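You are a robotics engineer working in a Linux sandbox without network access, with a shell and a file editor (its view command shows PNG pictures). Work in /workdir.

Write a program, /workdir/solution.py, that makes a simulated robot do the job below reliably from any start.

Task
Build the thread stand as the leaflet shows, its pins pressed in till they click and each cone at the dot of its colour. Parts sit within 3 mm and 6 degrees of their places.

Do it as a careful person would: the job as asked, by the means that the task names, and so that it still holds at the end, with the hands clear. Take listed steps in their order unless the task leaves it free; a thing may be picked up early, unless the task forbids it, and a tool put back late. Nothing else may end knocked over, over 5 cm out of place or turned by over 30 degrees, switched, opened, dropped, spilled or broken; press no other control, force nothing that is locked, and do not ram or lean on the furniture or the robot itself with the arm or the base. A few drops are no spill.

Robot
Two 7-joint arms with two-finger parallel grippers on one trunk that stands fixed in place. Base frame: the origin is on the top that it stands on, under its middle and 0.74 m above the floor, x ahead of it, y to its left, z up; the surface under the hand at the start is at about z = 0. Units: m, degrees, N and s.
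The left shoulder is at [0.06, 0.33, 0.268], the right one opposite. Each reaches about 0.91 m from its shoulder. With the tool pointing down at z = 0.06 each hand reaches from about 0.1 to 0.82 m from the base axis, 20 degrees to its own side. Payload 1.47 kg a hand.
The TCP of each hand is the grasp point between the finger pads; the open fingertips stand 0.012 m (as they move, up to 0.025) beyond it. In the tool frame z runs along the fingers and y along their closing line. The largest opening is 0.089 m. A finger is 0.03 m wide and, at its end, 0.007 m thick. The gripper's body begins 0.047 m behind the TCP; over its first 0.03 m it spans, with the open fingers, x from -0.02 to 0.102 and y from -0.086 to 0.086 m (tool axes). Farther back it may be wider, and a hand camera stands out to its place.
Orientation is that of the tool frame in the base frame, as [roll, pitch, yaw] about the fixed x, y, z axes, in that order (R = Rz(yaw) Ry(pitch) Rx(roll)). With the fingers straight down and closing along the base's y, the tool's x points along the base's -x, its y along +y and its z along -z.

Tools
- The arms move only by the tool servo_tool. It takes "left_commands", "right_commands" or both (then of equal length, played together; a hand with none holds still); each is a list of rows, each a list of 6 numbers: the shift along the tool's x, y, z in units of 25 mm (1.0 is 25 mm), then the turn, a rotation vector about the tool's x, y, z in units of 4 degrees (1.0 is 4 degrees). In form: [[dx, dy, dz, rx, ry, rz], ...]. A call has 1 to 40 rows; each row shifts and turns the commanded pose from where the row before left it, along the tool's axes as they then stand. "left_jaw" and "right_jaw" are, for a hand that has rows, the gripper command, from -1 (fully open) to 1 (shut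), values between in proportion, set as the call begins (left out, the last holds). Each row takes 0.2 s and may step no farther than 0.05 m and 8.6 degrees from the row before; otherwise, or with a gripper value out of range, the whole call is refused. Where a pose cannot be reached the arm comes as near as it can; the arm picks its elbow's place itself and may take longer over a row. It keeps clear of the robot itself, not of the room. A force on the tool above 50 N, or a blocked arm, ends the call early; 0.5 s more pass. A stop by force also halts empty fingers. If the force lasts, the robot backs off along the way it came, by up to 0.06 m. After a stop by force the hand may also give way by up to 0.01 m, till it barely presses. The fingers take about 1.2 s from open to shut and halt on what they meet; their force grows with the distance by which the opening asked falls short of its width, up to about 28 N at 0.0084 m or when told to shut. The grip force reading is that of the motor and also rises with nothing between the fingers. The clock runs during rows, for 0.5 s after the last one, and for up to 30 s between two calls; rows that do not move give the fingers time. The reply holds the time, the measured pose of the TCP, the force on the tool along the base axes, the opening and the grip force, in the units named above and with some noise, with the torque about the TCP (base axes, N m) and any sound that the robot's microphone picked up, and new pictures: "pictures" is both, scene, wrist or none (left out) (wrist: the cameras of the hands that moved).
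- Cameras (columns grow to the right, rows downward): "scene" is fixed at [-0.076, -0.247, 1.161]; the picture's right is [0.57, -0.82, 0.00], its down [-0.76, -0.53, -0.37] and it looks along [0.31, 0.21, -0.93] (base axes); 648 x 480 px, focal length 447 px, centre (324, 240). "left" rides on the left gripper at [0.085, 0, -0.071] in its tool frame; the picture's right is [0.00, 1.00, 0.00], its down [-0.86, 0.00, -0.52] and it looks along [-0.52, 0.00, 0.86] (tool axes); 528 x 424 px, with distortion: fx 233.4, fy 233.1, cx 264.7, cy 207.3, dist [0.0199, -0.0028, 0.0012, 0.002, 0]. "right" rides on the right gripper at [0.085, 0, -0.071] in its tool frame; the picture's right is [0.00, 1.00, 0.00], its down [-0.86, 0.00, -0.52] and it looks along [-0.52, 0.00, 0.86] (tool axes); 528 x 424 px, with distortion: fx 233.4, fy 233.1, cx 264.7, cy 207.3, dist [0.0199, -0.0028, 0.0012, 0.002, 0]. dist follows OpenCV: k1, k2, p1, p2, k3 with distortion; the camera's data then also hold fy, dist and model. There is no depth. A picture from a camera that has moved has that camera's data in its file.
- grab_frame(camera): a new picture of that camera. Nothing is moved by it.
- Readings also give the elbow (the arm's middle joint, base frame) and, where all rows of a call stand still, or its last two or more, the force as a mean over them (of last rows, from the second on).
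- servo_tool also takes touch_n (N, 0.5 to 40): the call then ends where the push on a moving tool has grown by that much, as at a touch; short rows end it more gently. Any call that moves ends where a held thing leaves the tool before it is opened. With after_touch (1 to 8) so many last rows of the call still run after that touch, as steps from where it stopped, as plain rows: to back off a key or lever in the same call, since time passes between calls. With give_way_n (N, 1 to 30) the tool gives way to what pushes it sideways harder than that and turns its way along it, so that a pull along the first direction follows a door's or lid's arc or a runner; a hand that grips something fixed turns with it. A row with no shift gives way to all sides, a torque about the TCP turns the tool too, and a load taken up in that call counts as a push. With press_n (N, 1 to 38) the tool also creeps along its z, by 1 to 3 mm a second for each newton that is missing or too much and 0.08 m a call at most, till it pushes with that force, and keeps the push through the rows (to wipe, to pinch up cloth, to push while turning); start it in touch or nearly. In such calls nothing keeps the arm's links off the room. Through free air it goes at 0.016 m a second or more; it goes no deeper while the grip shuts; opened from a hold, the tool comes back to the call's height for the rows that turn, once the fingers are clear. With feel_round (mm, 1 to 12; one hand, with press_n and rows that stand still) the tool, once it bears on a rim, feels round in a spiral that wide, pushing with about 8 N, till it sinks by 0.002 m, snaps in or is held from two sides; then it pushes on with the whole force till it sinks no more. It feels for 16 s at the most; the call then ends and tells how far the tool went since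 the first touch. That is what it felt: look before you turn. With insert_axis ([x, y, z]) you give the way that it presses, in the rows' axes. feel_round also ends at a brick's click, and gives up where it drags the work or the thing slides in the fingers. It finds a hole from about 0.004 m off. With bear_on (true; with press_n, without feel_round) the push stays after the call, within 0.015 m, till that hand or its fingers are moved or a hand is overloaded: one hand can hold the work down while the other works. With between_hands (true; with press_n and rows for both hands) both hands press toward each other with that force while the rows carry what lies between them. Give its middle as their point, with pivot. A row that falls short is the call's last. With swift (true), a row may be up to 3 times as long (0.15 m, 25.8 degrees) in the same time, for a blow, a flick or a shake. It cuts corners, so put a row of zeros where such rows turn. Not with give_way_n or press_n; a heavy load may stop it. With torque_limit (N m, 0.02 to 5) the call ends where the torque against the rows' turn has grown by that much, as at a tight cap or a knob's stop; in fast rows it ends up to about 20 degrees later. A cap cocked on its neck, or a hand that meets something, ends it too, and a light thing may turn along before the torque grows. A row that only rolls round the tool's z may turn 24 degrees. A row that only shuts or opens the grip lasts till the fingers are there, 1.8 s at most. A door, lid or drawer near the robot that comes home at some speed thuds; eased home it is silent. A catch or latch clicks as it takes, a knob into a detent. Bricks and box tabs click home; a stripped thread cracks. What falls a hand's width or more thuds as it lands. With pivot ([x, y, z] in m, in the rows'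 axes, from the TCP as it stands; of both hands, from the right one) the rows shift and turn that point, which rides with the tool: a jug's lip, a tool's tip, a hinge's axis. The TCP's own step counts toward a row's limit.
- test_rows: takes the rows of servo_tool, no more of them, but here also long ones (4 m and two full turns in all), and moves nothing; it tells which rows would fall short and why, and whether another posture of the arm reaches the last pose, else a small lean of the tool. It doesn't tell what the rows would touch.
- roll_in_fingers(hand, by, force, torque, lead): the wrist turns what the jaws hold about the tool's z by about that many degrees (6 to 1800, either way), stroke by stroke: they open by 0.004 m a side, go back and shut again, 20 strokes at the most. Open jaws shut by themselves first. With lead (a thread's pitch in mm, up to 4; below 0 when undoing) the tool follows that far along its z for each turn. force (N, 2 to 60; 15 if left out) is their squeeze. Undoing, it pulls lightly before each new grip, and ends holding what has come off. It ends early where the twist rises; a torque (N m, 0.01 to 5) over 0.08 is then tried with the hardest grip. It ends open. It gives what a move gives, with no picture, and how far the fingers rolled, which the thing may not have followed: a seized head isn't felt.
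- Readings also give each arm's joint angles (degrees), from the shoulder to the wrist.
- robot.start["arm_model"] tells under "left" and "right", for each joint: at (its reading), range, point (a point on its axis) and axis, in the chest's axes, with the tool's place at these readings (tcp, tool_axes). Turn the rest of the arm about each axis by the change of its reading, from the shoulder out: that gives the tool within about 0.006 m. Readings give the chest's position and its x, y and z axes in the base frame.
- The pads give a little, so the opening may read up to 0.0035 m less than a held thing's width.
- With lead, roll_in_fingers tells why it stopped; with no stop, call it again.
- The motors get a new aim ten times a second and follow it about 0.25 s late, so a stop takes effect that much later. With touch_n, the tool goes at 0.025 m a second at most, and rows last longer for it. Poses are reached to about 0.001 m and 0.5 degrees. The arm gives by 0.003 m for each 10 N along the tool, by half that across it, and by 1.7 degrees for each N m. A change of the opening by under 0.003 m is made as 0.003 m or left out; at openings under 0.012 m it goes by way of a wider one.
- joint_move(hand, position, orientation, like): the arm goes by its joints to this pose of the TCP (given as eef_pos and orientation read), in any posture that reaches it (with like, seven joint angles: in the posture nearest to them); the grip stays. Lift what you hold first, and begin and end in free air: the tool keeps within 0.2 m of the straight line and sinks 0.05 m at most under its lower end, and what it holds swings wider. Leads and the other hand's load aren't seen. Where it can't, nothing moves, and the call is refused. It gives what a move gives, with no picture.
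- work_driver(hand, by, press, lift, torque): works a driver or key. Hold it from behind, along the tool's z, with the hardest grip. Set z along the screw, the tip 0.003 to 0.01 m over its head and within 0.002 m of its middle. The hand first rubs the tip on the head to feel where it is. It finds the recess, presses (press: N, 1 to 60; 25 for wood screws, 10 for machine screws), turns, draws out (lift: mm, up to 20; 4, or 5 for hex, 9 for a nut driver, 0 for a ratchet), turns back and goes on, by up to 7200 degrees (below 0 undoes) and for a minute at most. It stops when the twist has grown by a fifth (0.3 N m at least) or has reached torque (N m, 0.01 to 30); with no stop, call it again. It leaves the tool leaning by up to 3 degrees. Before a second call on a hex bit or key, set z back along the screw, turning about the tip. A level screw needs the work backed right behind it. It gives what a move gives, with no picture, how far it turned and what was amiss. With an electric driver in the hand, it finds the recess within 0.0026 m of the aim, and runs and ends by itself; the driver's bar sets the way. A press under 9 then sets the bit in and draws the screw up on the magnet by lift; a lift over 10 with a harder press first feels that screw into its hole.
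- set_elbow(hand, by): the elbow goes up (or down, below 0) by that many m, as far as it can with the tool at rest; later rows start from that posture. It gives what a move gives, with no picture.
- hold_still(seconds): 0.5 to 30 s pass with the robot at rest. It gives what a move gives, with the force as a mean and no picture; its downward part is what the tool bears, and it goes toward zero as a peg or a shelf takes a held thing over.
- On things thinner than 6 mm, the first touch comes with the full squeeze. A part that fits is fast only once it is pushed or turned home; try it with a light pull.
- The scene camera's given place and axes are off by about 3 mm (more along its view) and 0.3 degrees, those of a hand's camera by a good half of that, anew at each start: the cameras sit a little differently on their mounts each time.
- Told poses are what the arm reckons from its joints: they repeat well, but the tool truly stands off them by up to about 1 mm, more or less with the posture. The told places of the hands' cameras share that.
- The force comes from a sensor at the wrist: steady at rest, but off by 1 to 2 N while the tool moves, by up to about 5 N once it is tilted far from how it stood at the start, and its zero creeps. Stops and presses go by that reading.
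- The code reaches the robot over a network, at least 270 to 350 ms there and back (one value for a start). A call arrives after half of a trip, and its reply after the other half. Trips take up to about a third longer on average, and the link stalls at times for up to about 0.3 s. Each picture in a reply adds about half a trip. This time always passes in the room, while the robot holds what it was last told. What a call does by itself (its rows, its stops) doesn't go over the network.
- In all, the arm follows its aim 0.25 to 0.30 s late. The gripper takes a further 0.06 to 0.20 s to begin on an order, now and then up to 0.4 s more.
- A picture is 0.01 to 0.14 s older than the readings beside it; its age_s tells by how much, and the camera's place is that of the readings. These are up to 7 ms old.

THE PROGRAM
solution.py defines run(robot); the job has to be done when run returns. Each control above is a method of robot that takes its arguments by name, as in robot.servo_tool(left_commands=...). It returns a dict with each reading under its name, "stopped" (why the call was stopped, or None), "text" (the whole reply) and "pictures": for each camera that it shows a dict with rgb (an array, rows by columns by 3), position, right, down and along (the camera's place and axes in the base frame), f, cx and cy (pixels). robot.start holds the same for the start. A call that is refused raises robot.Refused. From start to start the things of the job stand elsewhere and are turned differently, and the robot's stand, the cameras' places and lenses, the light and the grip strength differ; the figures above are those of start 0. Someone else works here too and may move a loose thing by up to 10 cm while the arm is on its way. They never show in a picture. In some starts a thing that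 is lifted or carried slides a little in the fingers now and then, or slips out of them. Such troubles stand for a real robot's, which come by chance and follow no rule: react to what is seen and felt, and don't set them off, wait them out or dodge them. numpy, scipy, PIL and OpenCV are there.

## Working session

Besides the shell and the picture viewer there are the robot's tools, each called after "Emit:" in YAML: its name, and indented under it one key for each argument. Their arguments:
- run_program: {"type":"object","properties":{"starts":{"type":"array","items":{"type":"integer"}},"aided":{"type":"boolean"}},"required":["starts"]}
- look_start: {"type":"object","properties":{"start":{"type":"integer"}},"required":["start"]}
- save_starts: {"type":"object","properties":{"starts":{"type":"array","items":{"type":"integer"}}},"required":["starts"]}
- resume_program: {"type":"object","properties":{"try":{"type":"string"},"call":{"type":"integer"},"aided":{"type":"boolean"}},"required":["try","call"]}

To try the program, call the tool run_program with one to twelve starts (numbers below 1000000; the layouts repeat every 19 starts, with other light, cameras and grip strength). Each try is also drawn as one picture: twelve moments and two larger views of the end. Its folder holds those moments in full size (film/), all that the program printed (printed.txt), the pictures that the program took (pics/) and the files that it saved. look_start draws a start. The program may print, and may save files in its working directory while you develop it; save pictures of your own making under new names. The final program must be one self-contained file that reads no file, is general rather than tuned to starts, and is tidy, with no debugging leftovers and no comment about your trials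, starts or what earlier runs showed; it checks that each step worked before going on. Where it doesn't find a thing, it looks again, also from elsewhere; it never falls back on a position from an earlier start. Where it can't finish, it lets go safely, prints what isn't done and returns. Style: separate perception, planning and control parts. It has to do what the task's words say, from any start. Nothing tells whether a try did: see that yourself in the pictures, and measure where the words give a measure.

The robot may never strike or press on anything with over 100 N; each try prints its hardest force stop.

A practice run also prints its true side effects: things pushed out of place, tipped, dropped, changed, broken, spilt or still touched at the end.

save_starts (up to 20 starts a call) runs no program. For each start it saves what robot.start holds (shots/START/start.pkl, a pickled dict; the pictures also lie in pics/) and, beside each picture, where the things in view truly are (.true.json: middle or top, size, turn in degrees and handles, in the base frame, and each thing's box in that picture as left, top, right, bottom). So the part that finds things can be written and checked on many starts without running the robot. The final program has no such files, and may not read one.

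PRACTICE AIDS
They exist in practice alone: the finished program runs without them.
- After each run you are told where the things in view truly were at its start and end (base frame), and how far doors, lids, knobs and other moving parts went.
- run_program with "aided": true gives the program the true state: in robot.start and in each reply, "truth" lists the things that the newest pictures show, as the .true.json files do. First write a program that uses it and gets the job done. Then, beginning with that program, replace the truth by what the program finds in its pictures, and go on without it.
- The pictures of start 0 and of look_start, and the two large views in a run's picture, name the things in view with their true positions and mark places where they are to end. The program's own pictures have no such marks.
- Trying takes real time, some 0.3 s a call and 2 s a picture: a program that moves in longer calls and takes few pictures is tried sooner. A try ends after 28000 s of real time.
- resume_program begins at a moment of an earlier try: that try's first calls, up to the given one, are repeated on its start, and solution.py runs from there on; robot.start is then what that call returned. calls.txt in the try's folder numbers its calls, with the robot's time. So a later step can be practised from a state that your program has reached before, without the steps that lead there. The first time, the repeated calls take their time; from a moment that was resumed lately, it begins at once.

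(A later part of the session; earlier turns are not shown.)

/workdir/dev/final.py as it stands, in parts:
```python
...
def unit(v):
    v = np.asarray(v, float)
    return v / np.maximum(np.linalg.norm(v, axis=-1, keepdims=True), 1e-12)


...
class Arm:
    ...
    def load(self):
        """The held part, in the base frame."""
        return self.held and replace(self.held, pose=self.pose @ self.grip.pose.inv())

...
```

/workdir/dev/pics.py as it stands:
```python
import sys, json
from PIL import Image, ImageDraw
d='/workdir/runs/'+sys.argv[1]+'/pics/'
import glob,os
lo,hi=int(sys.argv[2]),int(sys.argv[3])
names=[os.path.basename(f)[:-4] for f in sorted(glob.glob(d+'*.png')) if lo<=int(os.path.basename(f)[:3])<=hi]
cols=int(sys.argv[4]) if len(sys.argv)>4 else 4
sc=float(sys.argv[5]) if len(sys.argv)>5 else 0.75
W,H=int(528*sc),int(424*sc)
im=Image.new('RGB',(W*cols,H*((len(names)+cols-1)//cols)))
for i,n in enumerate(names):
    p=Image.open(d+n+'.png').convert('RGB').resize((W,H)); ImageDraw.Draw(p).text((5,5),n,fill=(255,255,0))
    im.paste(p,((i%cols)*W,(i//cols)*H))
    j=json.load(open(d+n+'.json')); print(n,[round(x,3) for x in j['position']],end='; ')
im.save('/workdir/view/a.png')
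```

View /workdir/view/a.png

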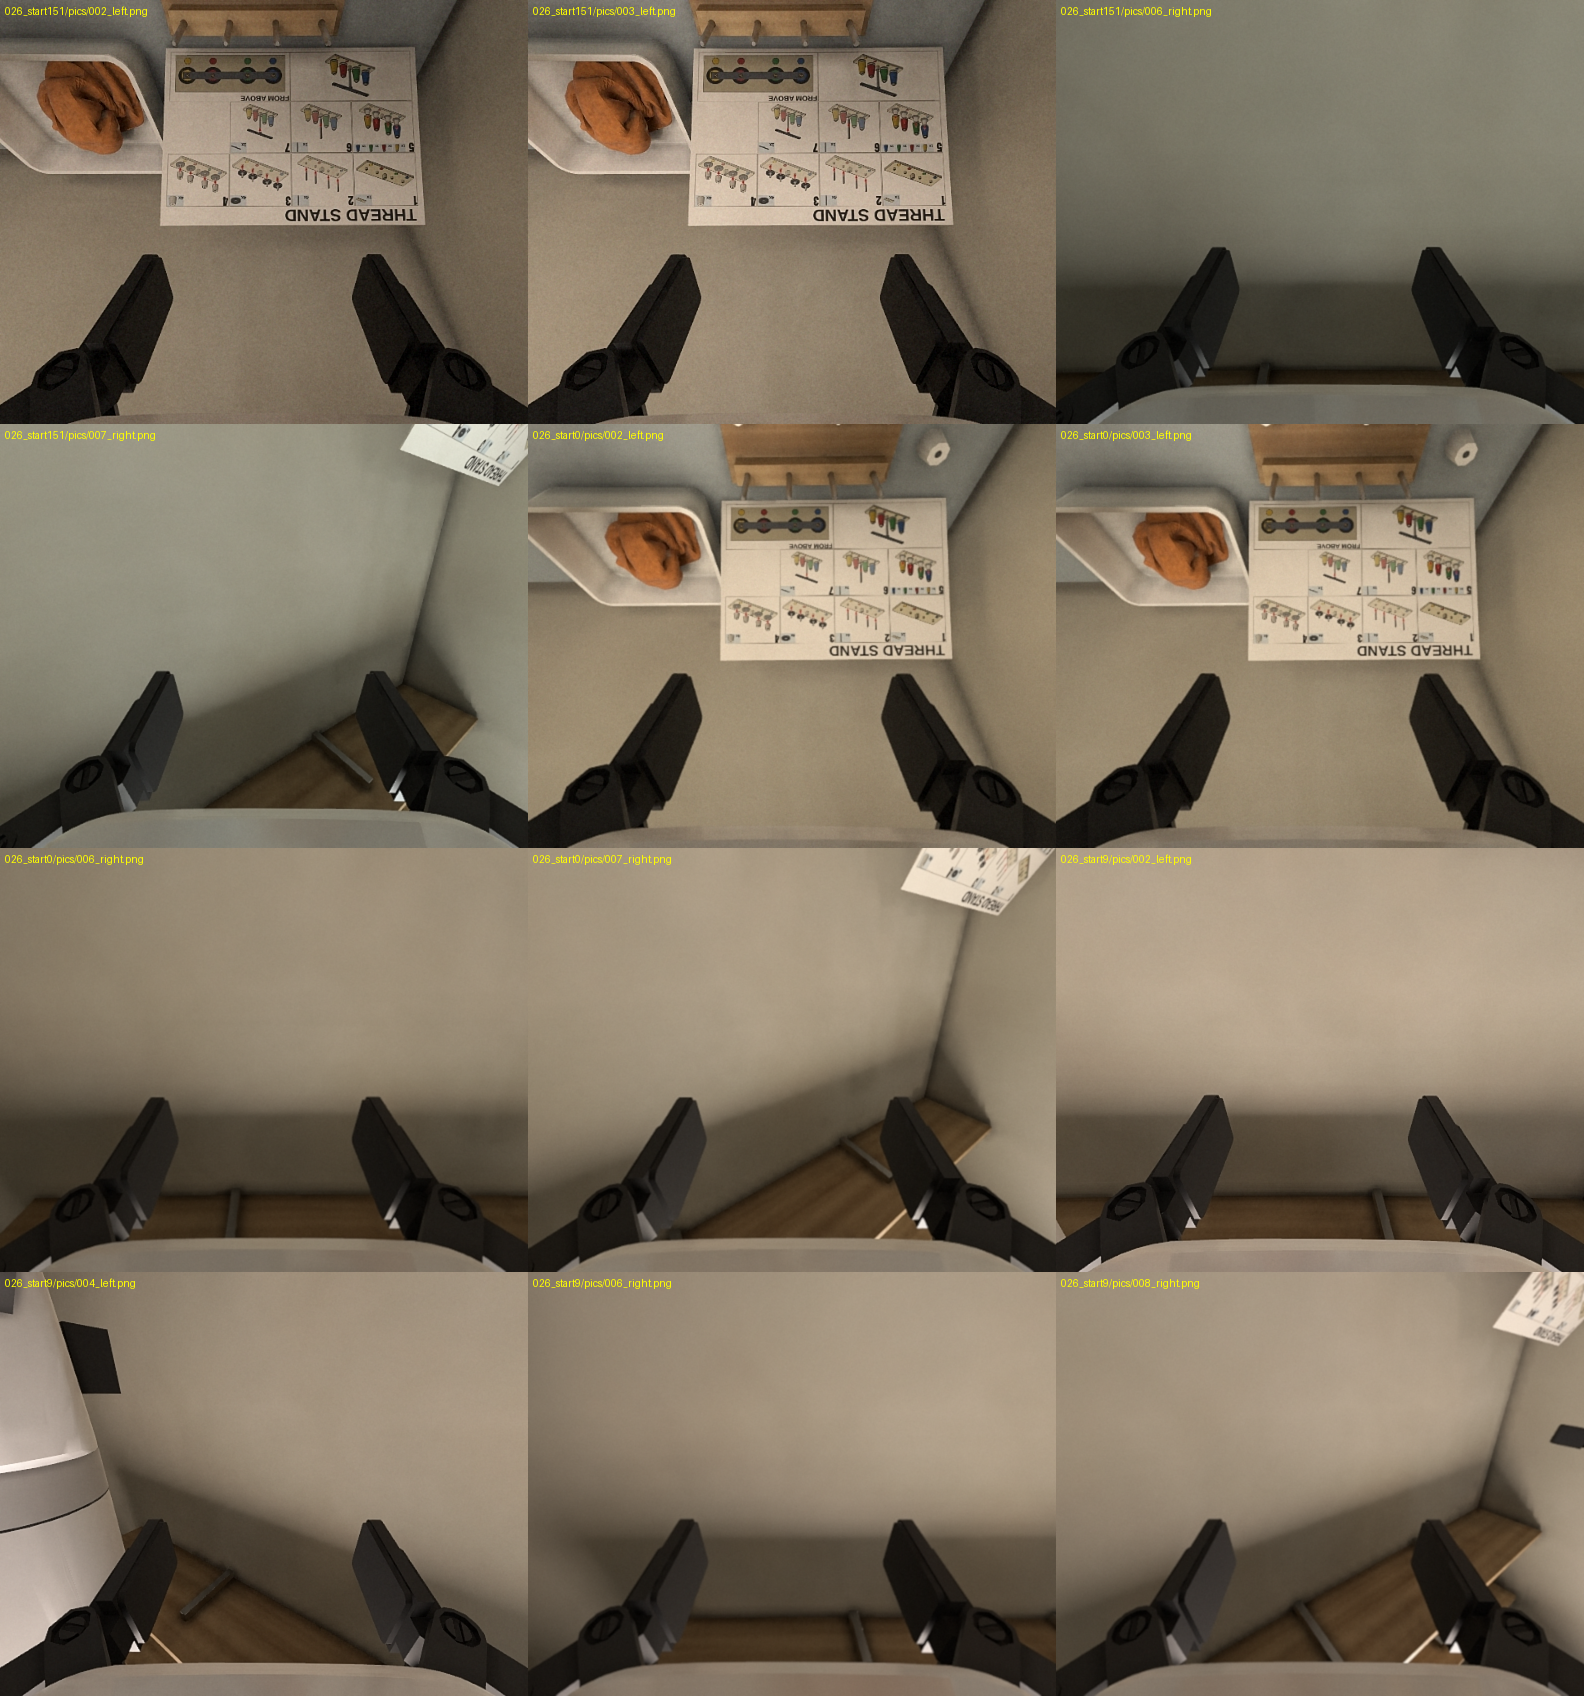

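```bash
cd /workdir; python3 - <<'E'
import json,numpy as np
def ray(f,uv):
    j=json.load(open(f)); d=np.array([(uv[0]-j['cx'])/j['f'],(uv[1]-j['cy'])/j['f']]); d/=1+0.02*d@d
    return np.array(j['position']),np.array(j['along'])+d[0]*np.array(j['right'])+d[1]*np.array(j['down'])
def hit(r,ax,val): p,d=r; return (p+d*(val-p[ax])/d[ax]).round(3)
for f,wy,corner,front,b0,b1 in [('026_start0/pics/007_right',.565,(399,247),(462,279),(312,290),(362,330)),('026_start151/pics/007_right',.515,(404,260),(477,295),(314,310),(371,358)),('026_start9/pics/008_right',.765,(426,235),(484,257),(242,332),(287,385))]:
    f='runs/'+f+'.json'; c=hit(ray(f,corner),1,wy); print(c,hit(ray(f,front),1,wy)); a=hit(ray(f,b0),0,c[0]); print('  bracket',a,hit(ray(f,b1),1,a[1]))
E
```

```text
[0.784 0.565 0.847] [0.586 0.565 0.863]
  bracket [0.784 0.103 0.827] [0.629 0.103 0.828]
[0.736 0.515 0.858] [0.533 0.515 0.862]
  bracket [0.736 0.064 0.835] [0.581 0.064 0.83 ]
[0.776 0.765 0.852] [0.588 0.765 0.857]
  bracket [ 0.776 -0.123  0.826] [ 0.621 -0.123  0.794]
```

```bash
cd /workdir; python3 - <<'E'
import glob,json,os
for f in sorted(glob.glob('runs/024_start158/pics/*.json')):
    n=os.path.basename(f)[:-5]
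    if 150<int(n[:3])<330:
        j=json.load(open(f)); print(n,[round(x,2) for x in j['position']],end='; ')
E
```

```text
152_left [0.38, 0.02, 0.2]; 154_right [0.07, 0.01, 0.16]; 155_left [0.38, 0.02, 0.19]; 156_right [0.07, 0.01, 0.16]; 157_left [0.38, 0.02, 0.18]; 158_right [0.07, 0.01, 0.16]; 165_left [0.37, 0.03, 0.21]; 166_left [0.37, 0.03, 0.25]; 169_left [0.3, 0.23, 0.24]; 170_left [0.3, 0.23, 0.16]; 171_left [0.3, 0.23, 0.1]; 179_left [0.3, -0.19, 0.25]; 182_left [0.3, -0.19, 0.25]; 183_left [0.3, -0.19, 0.24]; 184_left [0.3, -0.19, 0.22]; 190_left [0.3, -0.19, 0.21]; 192_left [0.3, -0.19, 0.25]; 194_left [0.33, 0.25, 0.24]; 195_left [0.33, 0.25, 0.16]; 196_left [0.33, 0.25, 0.1]; 201_left [0.33, -0.13, 0.25]; 203_left [0.33, -0.13, 0.25]; 204_left [0.33, -0.13, 0.24]; 205_left [0.33, -0.13, 0.22]; 211_left [0.33, -0.14, 0.21]; 213_left [0.33, -0.14, 0.25]; 220_left [0.3, 0.21, 0.24]; 221_left [0.3, 0.21, 0.16]; 222_left [0.3, 0.21, 0.11]; 228_left [0.21, -0.11, 0.25]; 230_left [0.21, -0.11, 0.25]; 231_left [0.21, -0.11, 0.24]; 232_left [0.21, -0.11, 0.22]; 239_left [0.21, -0.11, 0.2]; 240_left [0.21, -0.11, 0.25]; 247_left [0.39, 0.34, 0.24]; 249_left [0.37, 0.35, 0.3]; 252_left [0.31, 0.22, 0.3]; 254_left [0.46, 0.32, 0.3]; 256_left [0.41, 0.18, 0.3]; 258_left [0.41, 0.28, 0.24]; 259_left [0.41, 0.28, 0.16]; 260_left [0.41, 0.28, 0.1]; 265_left [0.32, -0.07, 0.25]; 269_left [0.32, -0.07, 0.25]; 270_right [0.39, 0.18, 0.39]; 271_left [0.32, -0.07, 0.24]; 272_right [0.39, 0.18, 0.39]; 273_left [0.32, -0.07, 0.22]; 274_right [0.39, 0.18, 0.39]; 281_left [0.33, -0.07, 0.2]; 282_left [0.33, -0.07, 0.24]; 285_left [0.47, 0.05, 0.24]; 286_left [0.47, 0.05, 0.18]; 287_left [0.47, 0.04, 0.12]; 292_left [0.27, -0.33, 0.27]; 294_left [0.27, -0.33, 0.27]; 295_left [0.27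, -0.33, 0.25]; 296_left [0.27, -0.33, 0.24]; 302_left [0.27, -0.33, 0.2]; 303_left [0.27, -0.33, 0.25]; 307_left [0.46, 0.31, 0.24]; 308_left [0.47, 0.31, 0.18]; 309_left [0.47, 0.31, 0.12]; 313_left [0.34, -0.16, 0.27]; 315_left [0.34, -0.16, 0.27]; 316_left [0.34, -0.16, 0.25]; 317_left [0.34, -0.16, 0.24]; 324_left [0.35, -0.16, 0.2]; 325_left [0.35, -0.16, 0.24]; 327_left [0.41, 0.4, 0.24]; 328_left [0.41, 0.4, 0.18]; 329_left [0.41, 0.4, 0.12]; 
```

```bash
cd /workdir; python3 - <<'E'
import glob,json,os
for f in sorted(glob.glob('runs/024_start151/pics/*.json')):
    n=os.path.basename(f)[:-5]
    if 330<int(n[:3])<470:
        j=json.load(open(f)); print(n,[round(x,2) for x in j['position']],end='; ')
E
ls runs/024_start151/film; cat dev/p6_survey.py
```

```text
331_left [0.28, -0.17, 0.25]; 333_left [0.28, -0.17, 0.25]; 334_left [0.28, -0.17, 0.24]; 335_left [0.28, -0.17, 0.22]; 341_left [0.28, -0.18, 0.21]; 342_left [0.28, -0.18, 0.25]; 344_left [0.4, 0.2, 0.24]; 345_left [0.39, 0.19, 0.18]; 346_left [0.39, 0.2, 0.12]; 351_left [0.33, 0.07, 0.27]; 353_left [0.33, 0.07, 0.27]; 354_left [0.33, 0.07, 0.25]; 355_left [0.33, 0.07, 0.24]; 361_left [0.33, 0.07, 0.2]; 362_left [0.33, 0.07, 0.25]; 365_left [0.4, 0.33, 0.24]; 366_left [0.39, 0.33, 0.18]; 367_left [0.39, 0.33, 0.12]; 375_left [0.29, 0.08, 0.3]; 377_left [0.37, -0.05, 0.3]; 379_left [0.34, -0.02, 0.27]; 380_left [0.4, -0.01, 0.18]; 381_left [0.42, -0.0, 0.14]; 392_left [0.32, 0.3, 0.3]; 394_left [0.34, 0.15, 0.3]; 396_left [0.52, 0.25, 0.19]; 397_left [0.47, 0.24, 0.11]; 398_left [0.45, 0.23, 0.06]; 404_left [0.4, 0.24, 0.3]; 406_left [0.25, 0.22, 0.3]; 408_left [0.33, 0.1, 0.27]; 409_left [0.33, 0.15, 0.19]; 410_left [0.33, 0.17, 0.14]; 422_left [0.28, 0.25, 0.3]; 424_left [0.37, 0.14, 0.3]; 428_left [0.34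, 0.25, 0.28]; 429_left [0.32, 0.19, 0.19]; 430_left [0.31, 0.16, 0.15]; 436_left [0.32, 0.23, 0.3]; 438_left [0.3, 0.1, 0.3]; 440_left [0.35, 0.25, 0.28]; 441_left [0.32, 0.19, 0.19]; 442_left [0.31, 0.16, 0.15]; 455_left [0.3, 0.28, 0.3]; 457_left [0.33, 0.16, 0.3]; 460_right [0.4, 0.17, 0.28]; 461_right [0.35, 0.2, 0.19]; 462_right [0.32, 0.21, 0.15]; 00_0s.png
01_51s.png
02_97s.png
03_163s.png
04_233s.png
05_358s.png
06_498s.png
07_724s.png
08_850s.png
09_1051s.png
10_1232s.png
11_1513s.png
# =====================================================================================
# The job: looking around
# =====================================================================================

SEARCH_PATCHES = {PIN_BOARD: ((0.22, 0.05), (0.48, 0.58)), CONE_BOARD: ((0.22, -0.62), (0.48, -0.1)),
                  BASE: ((0.12, -0.32), (0.48, 0.28))}
SCANS = {PIN_BOARD: ((PAD, HOLDER), ((-0.03, 0), (0.05, 0.15), (0.05, -0.05))),
         CONE_BOARD: ((CONE, GUIDE), ((-0.11, -0.1), (-0.11, 0.12), (0.04, 0)))}


class NotFound(Stuck):
    """The whole table has been searched in vain."""


class Survey:
    """Finds out where things are, at the start and whenever one is not where it was."""

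    def __init__(self, crew):
        self.crew, self.scene = crew, crew.scene
        self.lost = []
        self.missed, self.false_leads = [], []

    def take_stock(self):
        crew, scene = self.crew, self.scene
        wall = (crew.arms[0].spheres() @ vec(0, 1, 0, 1)).max() + 0.012
        crew.unseen = [block((0.2, -1, 0), (1, 1, 0.22)), block((0.52, -1, 0), (1, 1, 0.29)),
                       block((-2, wall, -1), (2, 2, 2))]
        views = [crew.view(arm) for arm in crew.arms if arm.hand in arm.readings["pictures"]]
        for kind, (low, high) in SEARCH_PATCHES.items():
            self.find_fixture(kind, vec(*low), vec(*high), views)
            scene.furnish()
            crew.unseen = crew.unseen[:1]
        crew.unseen = [block((0.1, -1, 0), (1, 1, 0.12))]
        for arm in crew.arms:
            self.calibrate(arm)
        for board, (kinds, offsets) in SCANS.items():
            middle = scene.fixtures[board].pose.p
            views = crew.views_of(middle, offsets)
            if views:
                scene.adjust_board(views, board)
                scene.furnish()
                for kind in kinds:
                    scene.spot(views, kind, middle - vec(0.07, 0, 0), 0.33)
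        for board, (kinds, _) in SCANS.items():
            for kind in kinds:
                self.hunt(kind, scene.fixtures[board].pose.p, lambda: scene.missing(kind) <= 0)
        crew.unseen = []

    def find_fixture(self, kind, low, high, views):
        """Looks for the base or a board in the views so far, then from more places over its patch."""
        if self.scene.spot_fixture(views, kind, low, high):
            return
        middle = vec(*(low + high) / 2, 0)
        for offset in ((0, 0), (0, -0.12), (0, 0.12), (-0.08, 0), (0.06, -0.06), (0.06, 0.06)):
            for view in self.crew.views_of(middle, [offset], 0.45):
                views.append(view)
                if self.scene.spot_fixture([view], kind, low, high):
                    return
        raise Stuck(f"the {kind.name} is nowhere to be seen")

    def calibrate(self, arm):
        """Learns how the hand's camera sits on its mount by looking at the base from all sides."""
        scene = self.scene
        for _ in range(3):
            yaw, middle = np.degrees(scene.base.yaw), scene.base @ vec(0, -0.03, PLATE_TOP)
            views = [self.crew.look_at(arm, middle, distance, [yaw + side + k for k in (-20, 0, 20)], (lean, 15))
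                     for side, lean, distance in ((0, 28, 0.25), (90, 0, 0.27), (180, 28, 0.25), (270, 0, 0.27))]
            views = [view for view in views if view]
            mount, fit = fit_mount(views, DOT_EDGES + BOSS_HOLES, scene.base)
            if len(views) > 1 and fit.support >= 0.72:
                arm.mount = mount
                scene.move_fixture(BASE, fit.pose)
                tint = scene.read_dots(views)
                if scene.dot_hues:
                    arm.tint = tint
                    return
            self.find_anew(BASE)
        raise Stuck(f"the {arm.hand} camera does not make out the base's dots")

    def note_gone(self, thing):
        """A part is not where it was; if it stood in a slot, its board may have been moved."""
        thing.support = 0.0
        self.lost.append((thing.kind, thing.middle))
        if thing.rest == IN_SLOT:
            self.lost.append((SLOTS[thing.kind][0], thing.middle))

    def has_missed(self, thing):
        return any(thing.is_like(other) for other in self.missed)

    def note_missed(self, thing):
        """A hand has not found a part; a lying rod that is missed twice in one place is a false lead."""
        if self.has_missed(thing):
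            self.false_leads.append(thing)
        self.missed.append(thing)
        self.note_gone(thing)

    def note_dropped(self, thing):
        self.scene.note_dropped(thing)
        self.lost.append((thing.kind, thing.middle))

    def find(self, kind, hue, near):
        """The parts of a kind and hue, nearest to a point first. If none is known, the table is searched twice."""
        self.look_for_lost()
        for least in (SURE, DOUBTFUL):
            self.hunt(kind, near, lambda: self.scene.at_hand(kind, hue), least=least)
            if not self.scene.at_hand(kind, hue):
                self.false_leads = []
        things = self.scene.at_hand(kind, hue)
        if not things:
            raise NotFound(f"no {kind.name} is to be seen")
        return sorted(things, key=lambda thing: norm(thing.middle - near))

    def look_for_lost(self):
        while self.lost:
            kind, point = self.lost.pop()
            if kind in self.scene.fixtures:
                self.find_anew(kind)
            else:
                self.hunt(kind, point, lambda: self.scene.missing(kind) <= 0, 0.3)
                self.scene.forget_unsure(kind)

    def find_anew(self, kind):
        middle = self.scene.fixtures[kind].pose.p
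        self.find_fixture(kind, middle[:2] - 0.16, middle[:2] + 0.16, [])
        views = [] if kind is BASE else self.views_across(middle)
        if views:
            self.scene.adjust_board(views, kind)

    def views_across(self, point):
        """Two views of a point from opposite sides."""
        offset = (rot_z(self.crew.random.uniform(0, np.pi)) @ EX)[:2] * 0.07
        return self.crew.views_of(point, (offset, -offset), 0.3)

    def hunt(self, kind, point, found, reach=1.0, least=SURE):
        """Searches the table for parts of a kind, outwards from a point, until found() holds.

        Hints of a lying rod are followed up if they have the `least` support."""
        board, point = self.scene.fixtures[PIN_BOARD].pose.p, point * vec(1, 1, 0)
        grid = [board + vec(x, y, 0) for x in (-0.24, -0.06, 0.12) for y in np.arange(0.16, -1.0, -0.18)]
        spots = [spot for spot in grid if norm(spot - point) < reach]
        for spot in [point] + sorted(spots, key=lambda spot: norm(spot - point)):
            if found():
                return
            views = self.views_across(spot)
            if views:
                self.scene.spot(views, kind, spot, 0.2)
            if kind in SLOTS and not found():
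                hints = [hint for view in views for hint in self.scene.hints(view, kind, spot, 0.2)]
                for hint in sorted(hints, key=lambda hint: -hint.support):
                    if hint.support >= least and not found() and not any(map(hint.is_like, self.false_leads)):
                        self.examine(hint)

    def examine(self, hint):
        """Looks from several sides at what may be a lying rod, until it proves to be one or a false lead."""
        heading, views = np.degrees(frame_of(hint).yaw), []
        for side in (65, 245, 115, 295):
            view = self.crew.view_of(hint.middle, 0.26, heading + side + vec(-20, 0, 20), (5, 15))
            views += [view] if view else []
            if view and len(views) > 1 and self.scene.confirm(views, hint):
                return
        self.false_leads.append(hint)
```

```bash
cd /workdir; python3 dev/pics.py 024_start151 375 410 4 0.7 >/dev/null
```

```text
(no output)
```

View /workdir/view/a.png

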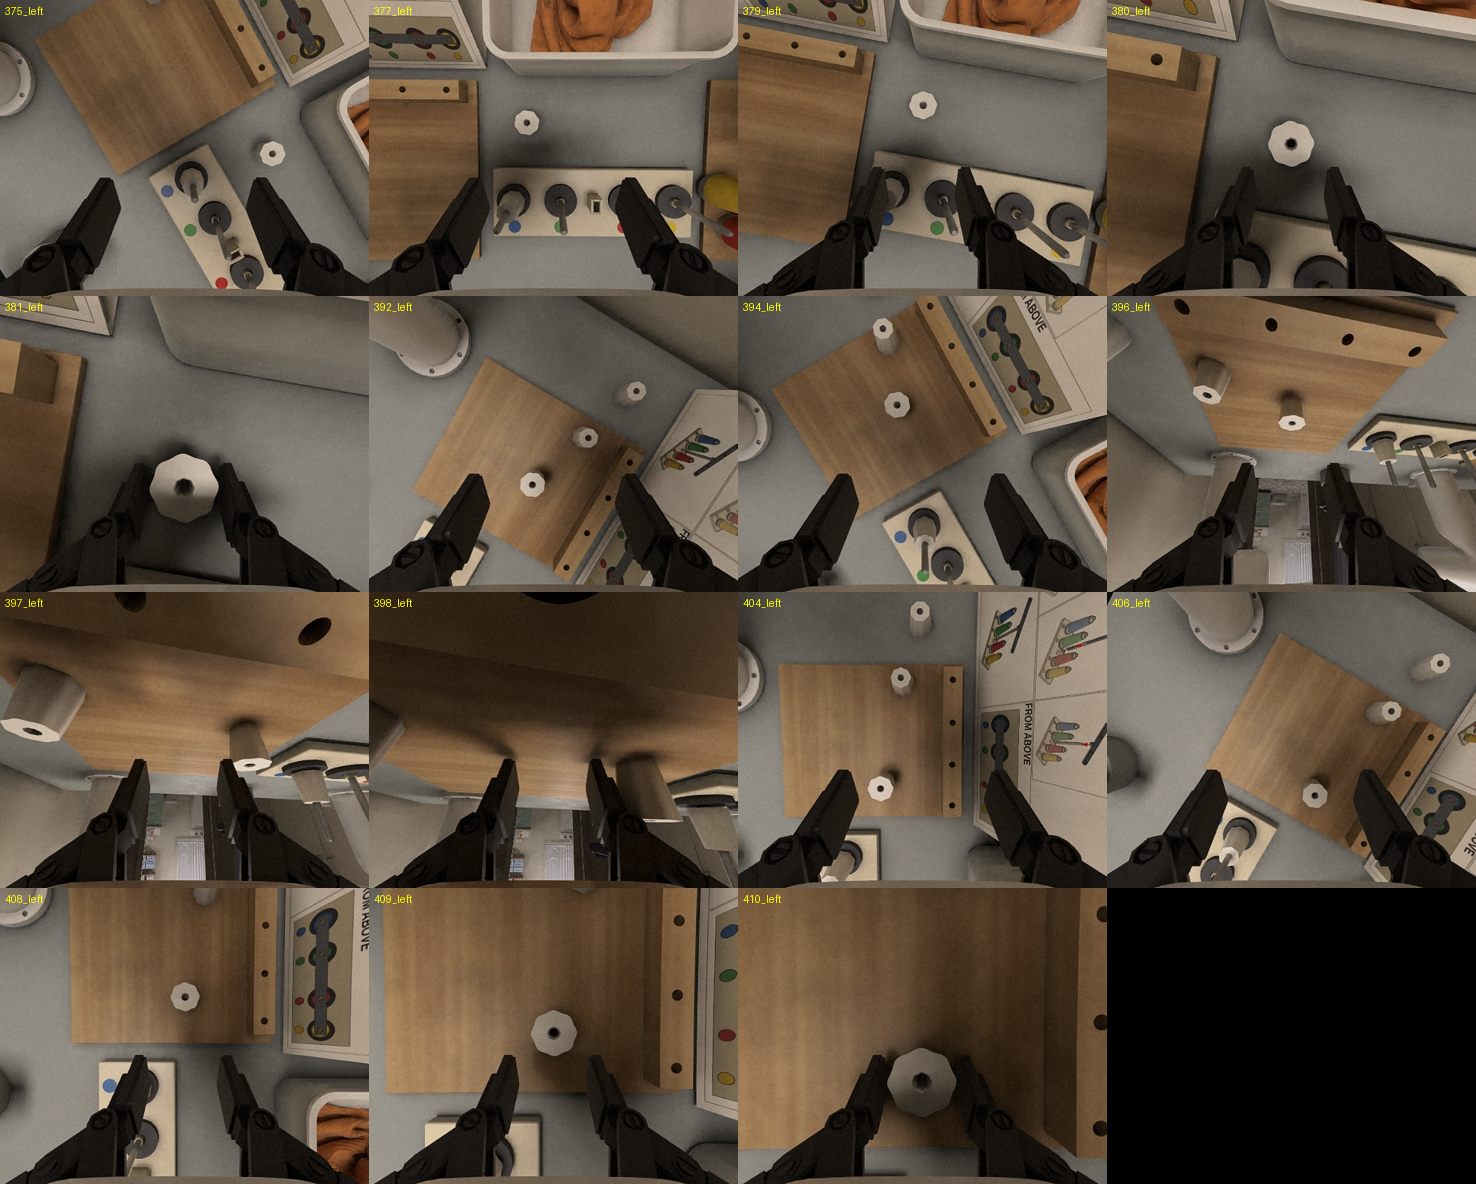

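```bash
cd /workdir; grep -l "blocked\|passed its limit" runs/01[5-9]*/trace.txt runs/02*/trace.txt; dev/py <<'E'
from rp import *
for f in sorted(glob.glob('/workdir/runs/01[7-9]*/log.pkl')+glob.glob('/workdir/runs/02*/log.pkl')):
    L=pickle.load(open(f,'rb'))
    for i,(n,k,r) in enumerate(L):
        if isinstance(r,dict) and r.get('stopped') and ('blocked' in r['stopped'] or 'its limit' in r['stopped']):
            h='left' if 'left hand' in r['stopped'] else 'right'
            print(f.split('/')[-2],i,n,r['stopped'][:90],r[h+'_eef_pos'],r[h+'_elbow'])
def ray(f,uv):
    j=json.load(open(f)); d=np.array([(uv[0]-j['cx'])/j['f'],(uv[1]-j['cy'])/j['f']]); d/=1+0.02*d@d
    return np.array(j['position']),unit(np.array(j['along'])+d[0]*np.array(j['right'])+d[1]*np.array(j['down']))
for a,b in [((230,301),(246,331)),((184,340),(284,386))]:
    (p,d),(q,e)=ray('/workdir/runs/026_start9/pics/004_left.json',a),ray('/workdir/runs/026_start9/pics/008_right.json',b)
    t=np.linalg.lstsq(np.column_stack([d,-e]),q-p,rcond=None)[0]; print((p+t[0]*d)*1e3,(q+t[1]*e)*1e3)
E
```

```text
runs/025_start151/trace.txt
025_start151 241 joint_move stopped (left hand): the force on the tool passed its limit at 72 N (the readings are from [0.5947, 0.1079, 0.8307] [0.0799, 0.2159, 0.542]
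[ 785.16 -109.06  836.73] [ 782.57 -109.08  838.71]
[ 640.69 -111.88  834.19] [ 641.16 -111.88  833.98]
```

```bash
cd /workdir/dev; sed -n '/^def fingertip/,/^def placed_spheres/p' p2_arm.py | head -60; sed -n '/^def tool_down/,/^$/p' p*.py; sed -n '1,12p;/^PIN_BOARD/,/^TABLE =/p' p3b_parts.py; cat x4.py; for f in ../runs/02[0-3]*/trace.txt; do grep -v "^   \|: done" $f | cut -d: -f1 | uniq -c | awk -v f=$f '$1>=3{print f,$0}'; done | cut -c9-80 | tr '\n' ';'
```

```text
def fingertip(opening):
    """How far the fingertips stand beyond the TCP at an opening."""
    return 0.055 * np.cos(np.arcsin((opening / 2 - 0.009) / 0.055)) - 0.0299


@functools.lru_cache(maxsize=None)
def hand_spheres(opening):
    """The gripper and its camera as spheres in the tool frame."""
    tip, half = fingertip(opening), opening / 2
    parts = [beads((0, 0, -0.15), (0, 0, -0.115), 0.039),
             beads((0, -0.022, -0.1), (0, 0.022, -0.1), 0.033),
             beads((0, -0.03, -0.073), (0, 0.03, -0.073), 0.027),
             beads((0.022, -0.04, -0.0555), (0.022, 0.04, -0.0555), 0.0095, 0.01),
             beads((-0.04, 0, -0.11), (-0.04, 0, -0.095), 0.024),
             beads((0.04, 0, -0.115), (0.075, 0, -0.092), 0.011),
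             beads((0.092, 0, -0.082), (0.092, 0, -0.082), 0.023)]
    for s in (-1, 1):
        for x in (-0.0115, 0, 0.0115):
            y = s * (half + 0.0035)
            parts.append(beads((x, y, tip - 0.0035), (x, y, tip - 0.009), 0.0036, 0.006))
        for x in (-0.009, 0.009):
            y = s * (half + 0.007)
            parts.append(beads((x, y, tip - 0.017), (x, y, tip - 0.036), 0.007, 0.01))
            parts.append(beads((1.6 * x, s * 0.041, -0.059), (1.6 * x, s * 0.041, -0.059), 0.012))
        knuckle = (0, s * (half + 0.034), tip - 0.076)
        parts.append(beads((0, s * (half + 0.013), tip - 0.048), knuckle, 0.013, 0.012))
        parts.append(beads(knuckle, (0, s * 0.045, -0.087), 0.011, 0.014)[1:])
    return np.vstack(parts)


def joints_from(hand, reading):
    return np.radians(JOINT_SIGN[hand] * np.array(reading) + JOINT_ZERO)


def joints_as_read(hand, q):
    return (np.degrees(q) - JOINT_ZERO) * JOINT_SIGN[hand]


def link_frames(hand, q):
    """(origin, axes) of the seven links, the last being the tool, for postures q[..., 7]."""
    q = np.asarray(q)
    shoulder = np.broadcast_to(SHOULDER[hand], q.shape[:-1] + (3,))
    r1 = rot_z(q[..., 0])
    r2 = r1 @ rot_y(q[..., 1])
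    r3 = r2 @ rot_z(q[..., 2])
    r4 = r3 @ rot_y(-q[..., 3])
    r5 = r4 @ rot_z(-q[..., 4])
    r6 = r5 @ rot_y(q[..., 5])
    elbow = shoulder + r3 @ UPPER_ARM
    wrist = elbow + r4 @ FOREARM
    return [(shoulder, r1), (shoulder, r2), (elbow, r3), (elbow, r4), (wrist, r5), (wrist, r6),
            (wrist + r6 @ WRIST, r6 @ rot_z(-q[..., 6]) @ FLIP)]


def tool_pose(hand, q):
    return Pose(*link_frames(hand, q)[-1])


def postures_alike(hand, a, b):
    """Whether two postures put the arm in the same place, whatever their joint angles."""
def tool_down(heading, lean=0.0):
    """Tool orientation with the camera on the side `heading` (degrees about z).

# =====================================================================================
# Perception: the parts and the boards that they come on
# =====================================================================================

STATIONS = (-0.135, -0.055, 0.055, 0.135)
DOT_Y, PLATE_TOP, BOSS_TOP, SOCKET_TOP, BOARD_TOP = -0.048, 0.017, 0.029, 0.047, 0.009


def joined(outlines):
    outlines = list(outlines)
    return sum(outlines[1:], outlines[0])

PIN_BOARD = Kind(
    "pin board", BOARD_EDGES + rim((0.12, -0.1175), (0.15, 0.1175), 0.038, (2, 14)),
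    [BOARD_SLAB, block((0.12, -0.1175, 0), (0.15, 0.1175, 0.038))], {"standing": Pose()}, cell=0.004)
CONE_BOARD = Kind(
    "cone board", BOARD_EDGES + rim((0.11, 0.0055), (0.14, 0.0345), 0.038, (2, 2)),
    [BOARD_SLAB, block((0.11, 0.005, 0), (0.14, 0.035, 0.04))]
    + [block((x - 0.006, -0.123, 0), (x + 0.006, -0.079, 0.03)) for x in (-0.075, 0.075)],
    {"standing": Pose()}, cell=0.004)
SLOTS = {PIN: (PIN_BOARD, [Pose((0.135, y, BOARD_TOP)) for y in (-0.1005, -0.0335, 0.0335, 0.1005)]),
         MAST: (CONE_BOARD, [Pose((0.125, 0.02, BOARD_TOP), rot_z(np.pi / 2))])}
IN_SLOT, IN_BASE, DROPPED = "in its slot", "loose in the base", "as it was dropped"
NEEDED = {PIN: 4, PAD: 4, HOLDER: 4, CONE: 4, MAST: 1, GUIDE: 1}

TABLE = block((-2, -2, -1), (2, 2, 0))
# ---- fault injection 4: natural-like slips at a high rate
_P={PIN:.4,PAD:.15,HOLDER:.2,CONE:.2,MAST:.7,GUIDE:.6}
_st={'mode':None,'n':0}
def _drop(arm,why):
    k={arm.hand+'_commands':[[0.]*6]*3}; w=arm.opening; r=arm.robot
    print('   . INJECT',_now(),why,arm.held.kind.name,arm.load.middle*1e3)
    r.servo_tool(**k,**{arm.hand+'_jaw':1-2*min(max(w+.007,arm.grip.hold.width+.004),.0889)/.0889})
    rep=r.servo_tool(**k,**{arm.hand+'_jaw':1-2*min(w+.012,.0889)/.0889}); arm.readings.update(rep); raise Slipped(arm)
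_co=Builder.carry_out
def _carry(b,step): _st['n']=0; return _co(b,step)
Builder.carry_out=_carry
_take0=Handler.take
def _take(h,arm,stroke,thing):
    m=None
    if _rng.uniform()<_P[thing.kind]*(1 if _st['n']==0 else .25):
        m=_rng.choice(['lift','station','way','slide'],p=[.45,.25,.15,.15] if thing.kind in SLOTS and thing.rest==IN_SLOT else [.55,.28,.17,0])
    _st['n']+=1; _st['mode']=m; return _take0(h,arm,stroke,thing)
Handler.take=_take
_close0=Handler.close_on
def _close(h,arm,thing,grip):
    import sys
    m=_st['mode'] if sys._getframe(1).f_code.co_name=='take' else None
    if m=='slide':
        d=_rng.uniform(.6,1)*(thing.kind.height-.004-grip.hold.point[2]); arm.move(arm.aim.raised(d)); thing.pose=thing.pose.raised(d); print('   . INJECT',_now(),'slide',round(d*1e3))
    _close0(h,arm,thing,grip)
    if m=='lift':
        h.scene.loose.remove(thing); arm.move(pick_stroke(thing,grip).poses[1].toward(pick_stroke(thing,grip).poses[2],_rng.uniform(.1,1)),step=.02)
        try: _drop(arm,'lift')
        except Slipped as e: raise _Late(e)
class _Late(Exception): pass
Handler.close_on=_close
def _take2(*a):
    try: return _take(*a)
    except _Late as e: raise e.args[0]
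Handler.take=_take2
_sw=Arm.swing_to
def _swing(a,q):
    if a.held and _st['mode']=='way':
        _st['mode']=None; _sw(a,a.q+(q-a.q)*_rng.uniform(.1,1)); _drop(a,'way')
    return _sw(a,q)
Arm.swing_to=_swing
_al=Builder.align
def _align(b,arm,w,step,seat):
    if _st['mode']=='station':
        _st['mode']=None; arm.move(arm.aim.raised(-_rng.uniform(0,.026)),step=.01); _drop(arm,'station')
    return _al(b,arm,w,step,seat)
Builder.align=_align
_run0=_run
def _run(robot):
    global _rng
    _rng=np.random.default_rng(int(1e4*abs(robot.start['right_eef_pos'][1]+robot.start['left_eef_pos'][0]))+int(robot.start['pictures']['scene']['f']*100))
    _run0(robot)
020_start101/trace.txt      10 spool pin 4;020_start103/trace.txt      10 spool pin 3;020_start105/trace.txt      10 cone holder 4;020_start106/trace.txt       6 spool pin 2;020_start106/trace.txt       7 spool pin 4;020_start111/trace.txt       4 spool pin 4;020_start111/trace.txt       4 felt pad 1;020_start111/trace.txt       9 cone holder 1;020_start111/trace.txt       3 cone holder 2;020_start111/trace.txt      10 cone holder 4;021_start119/trace.txt       3 spool pin 2;023_start139/trace.txt       3 spool pin 4;
```

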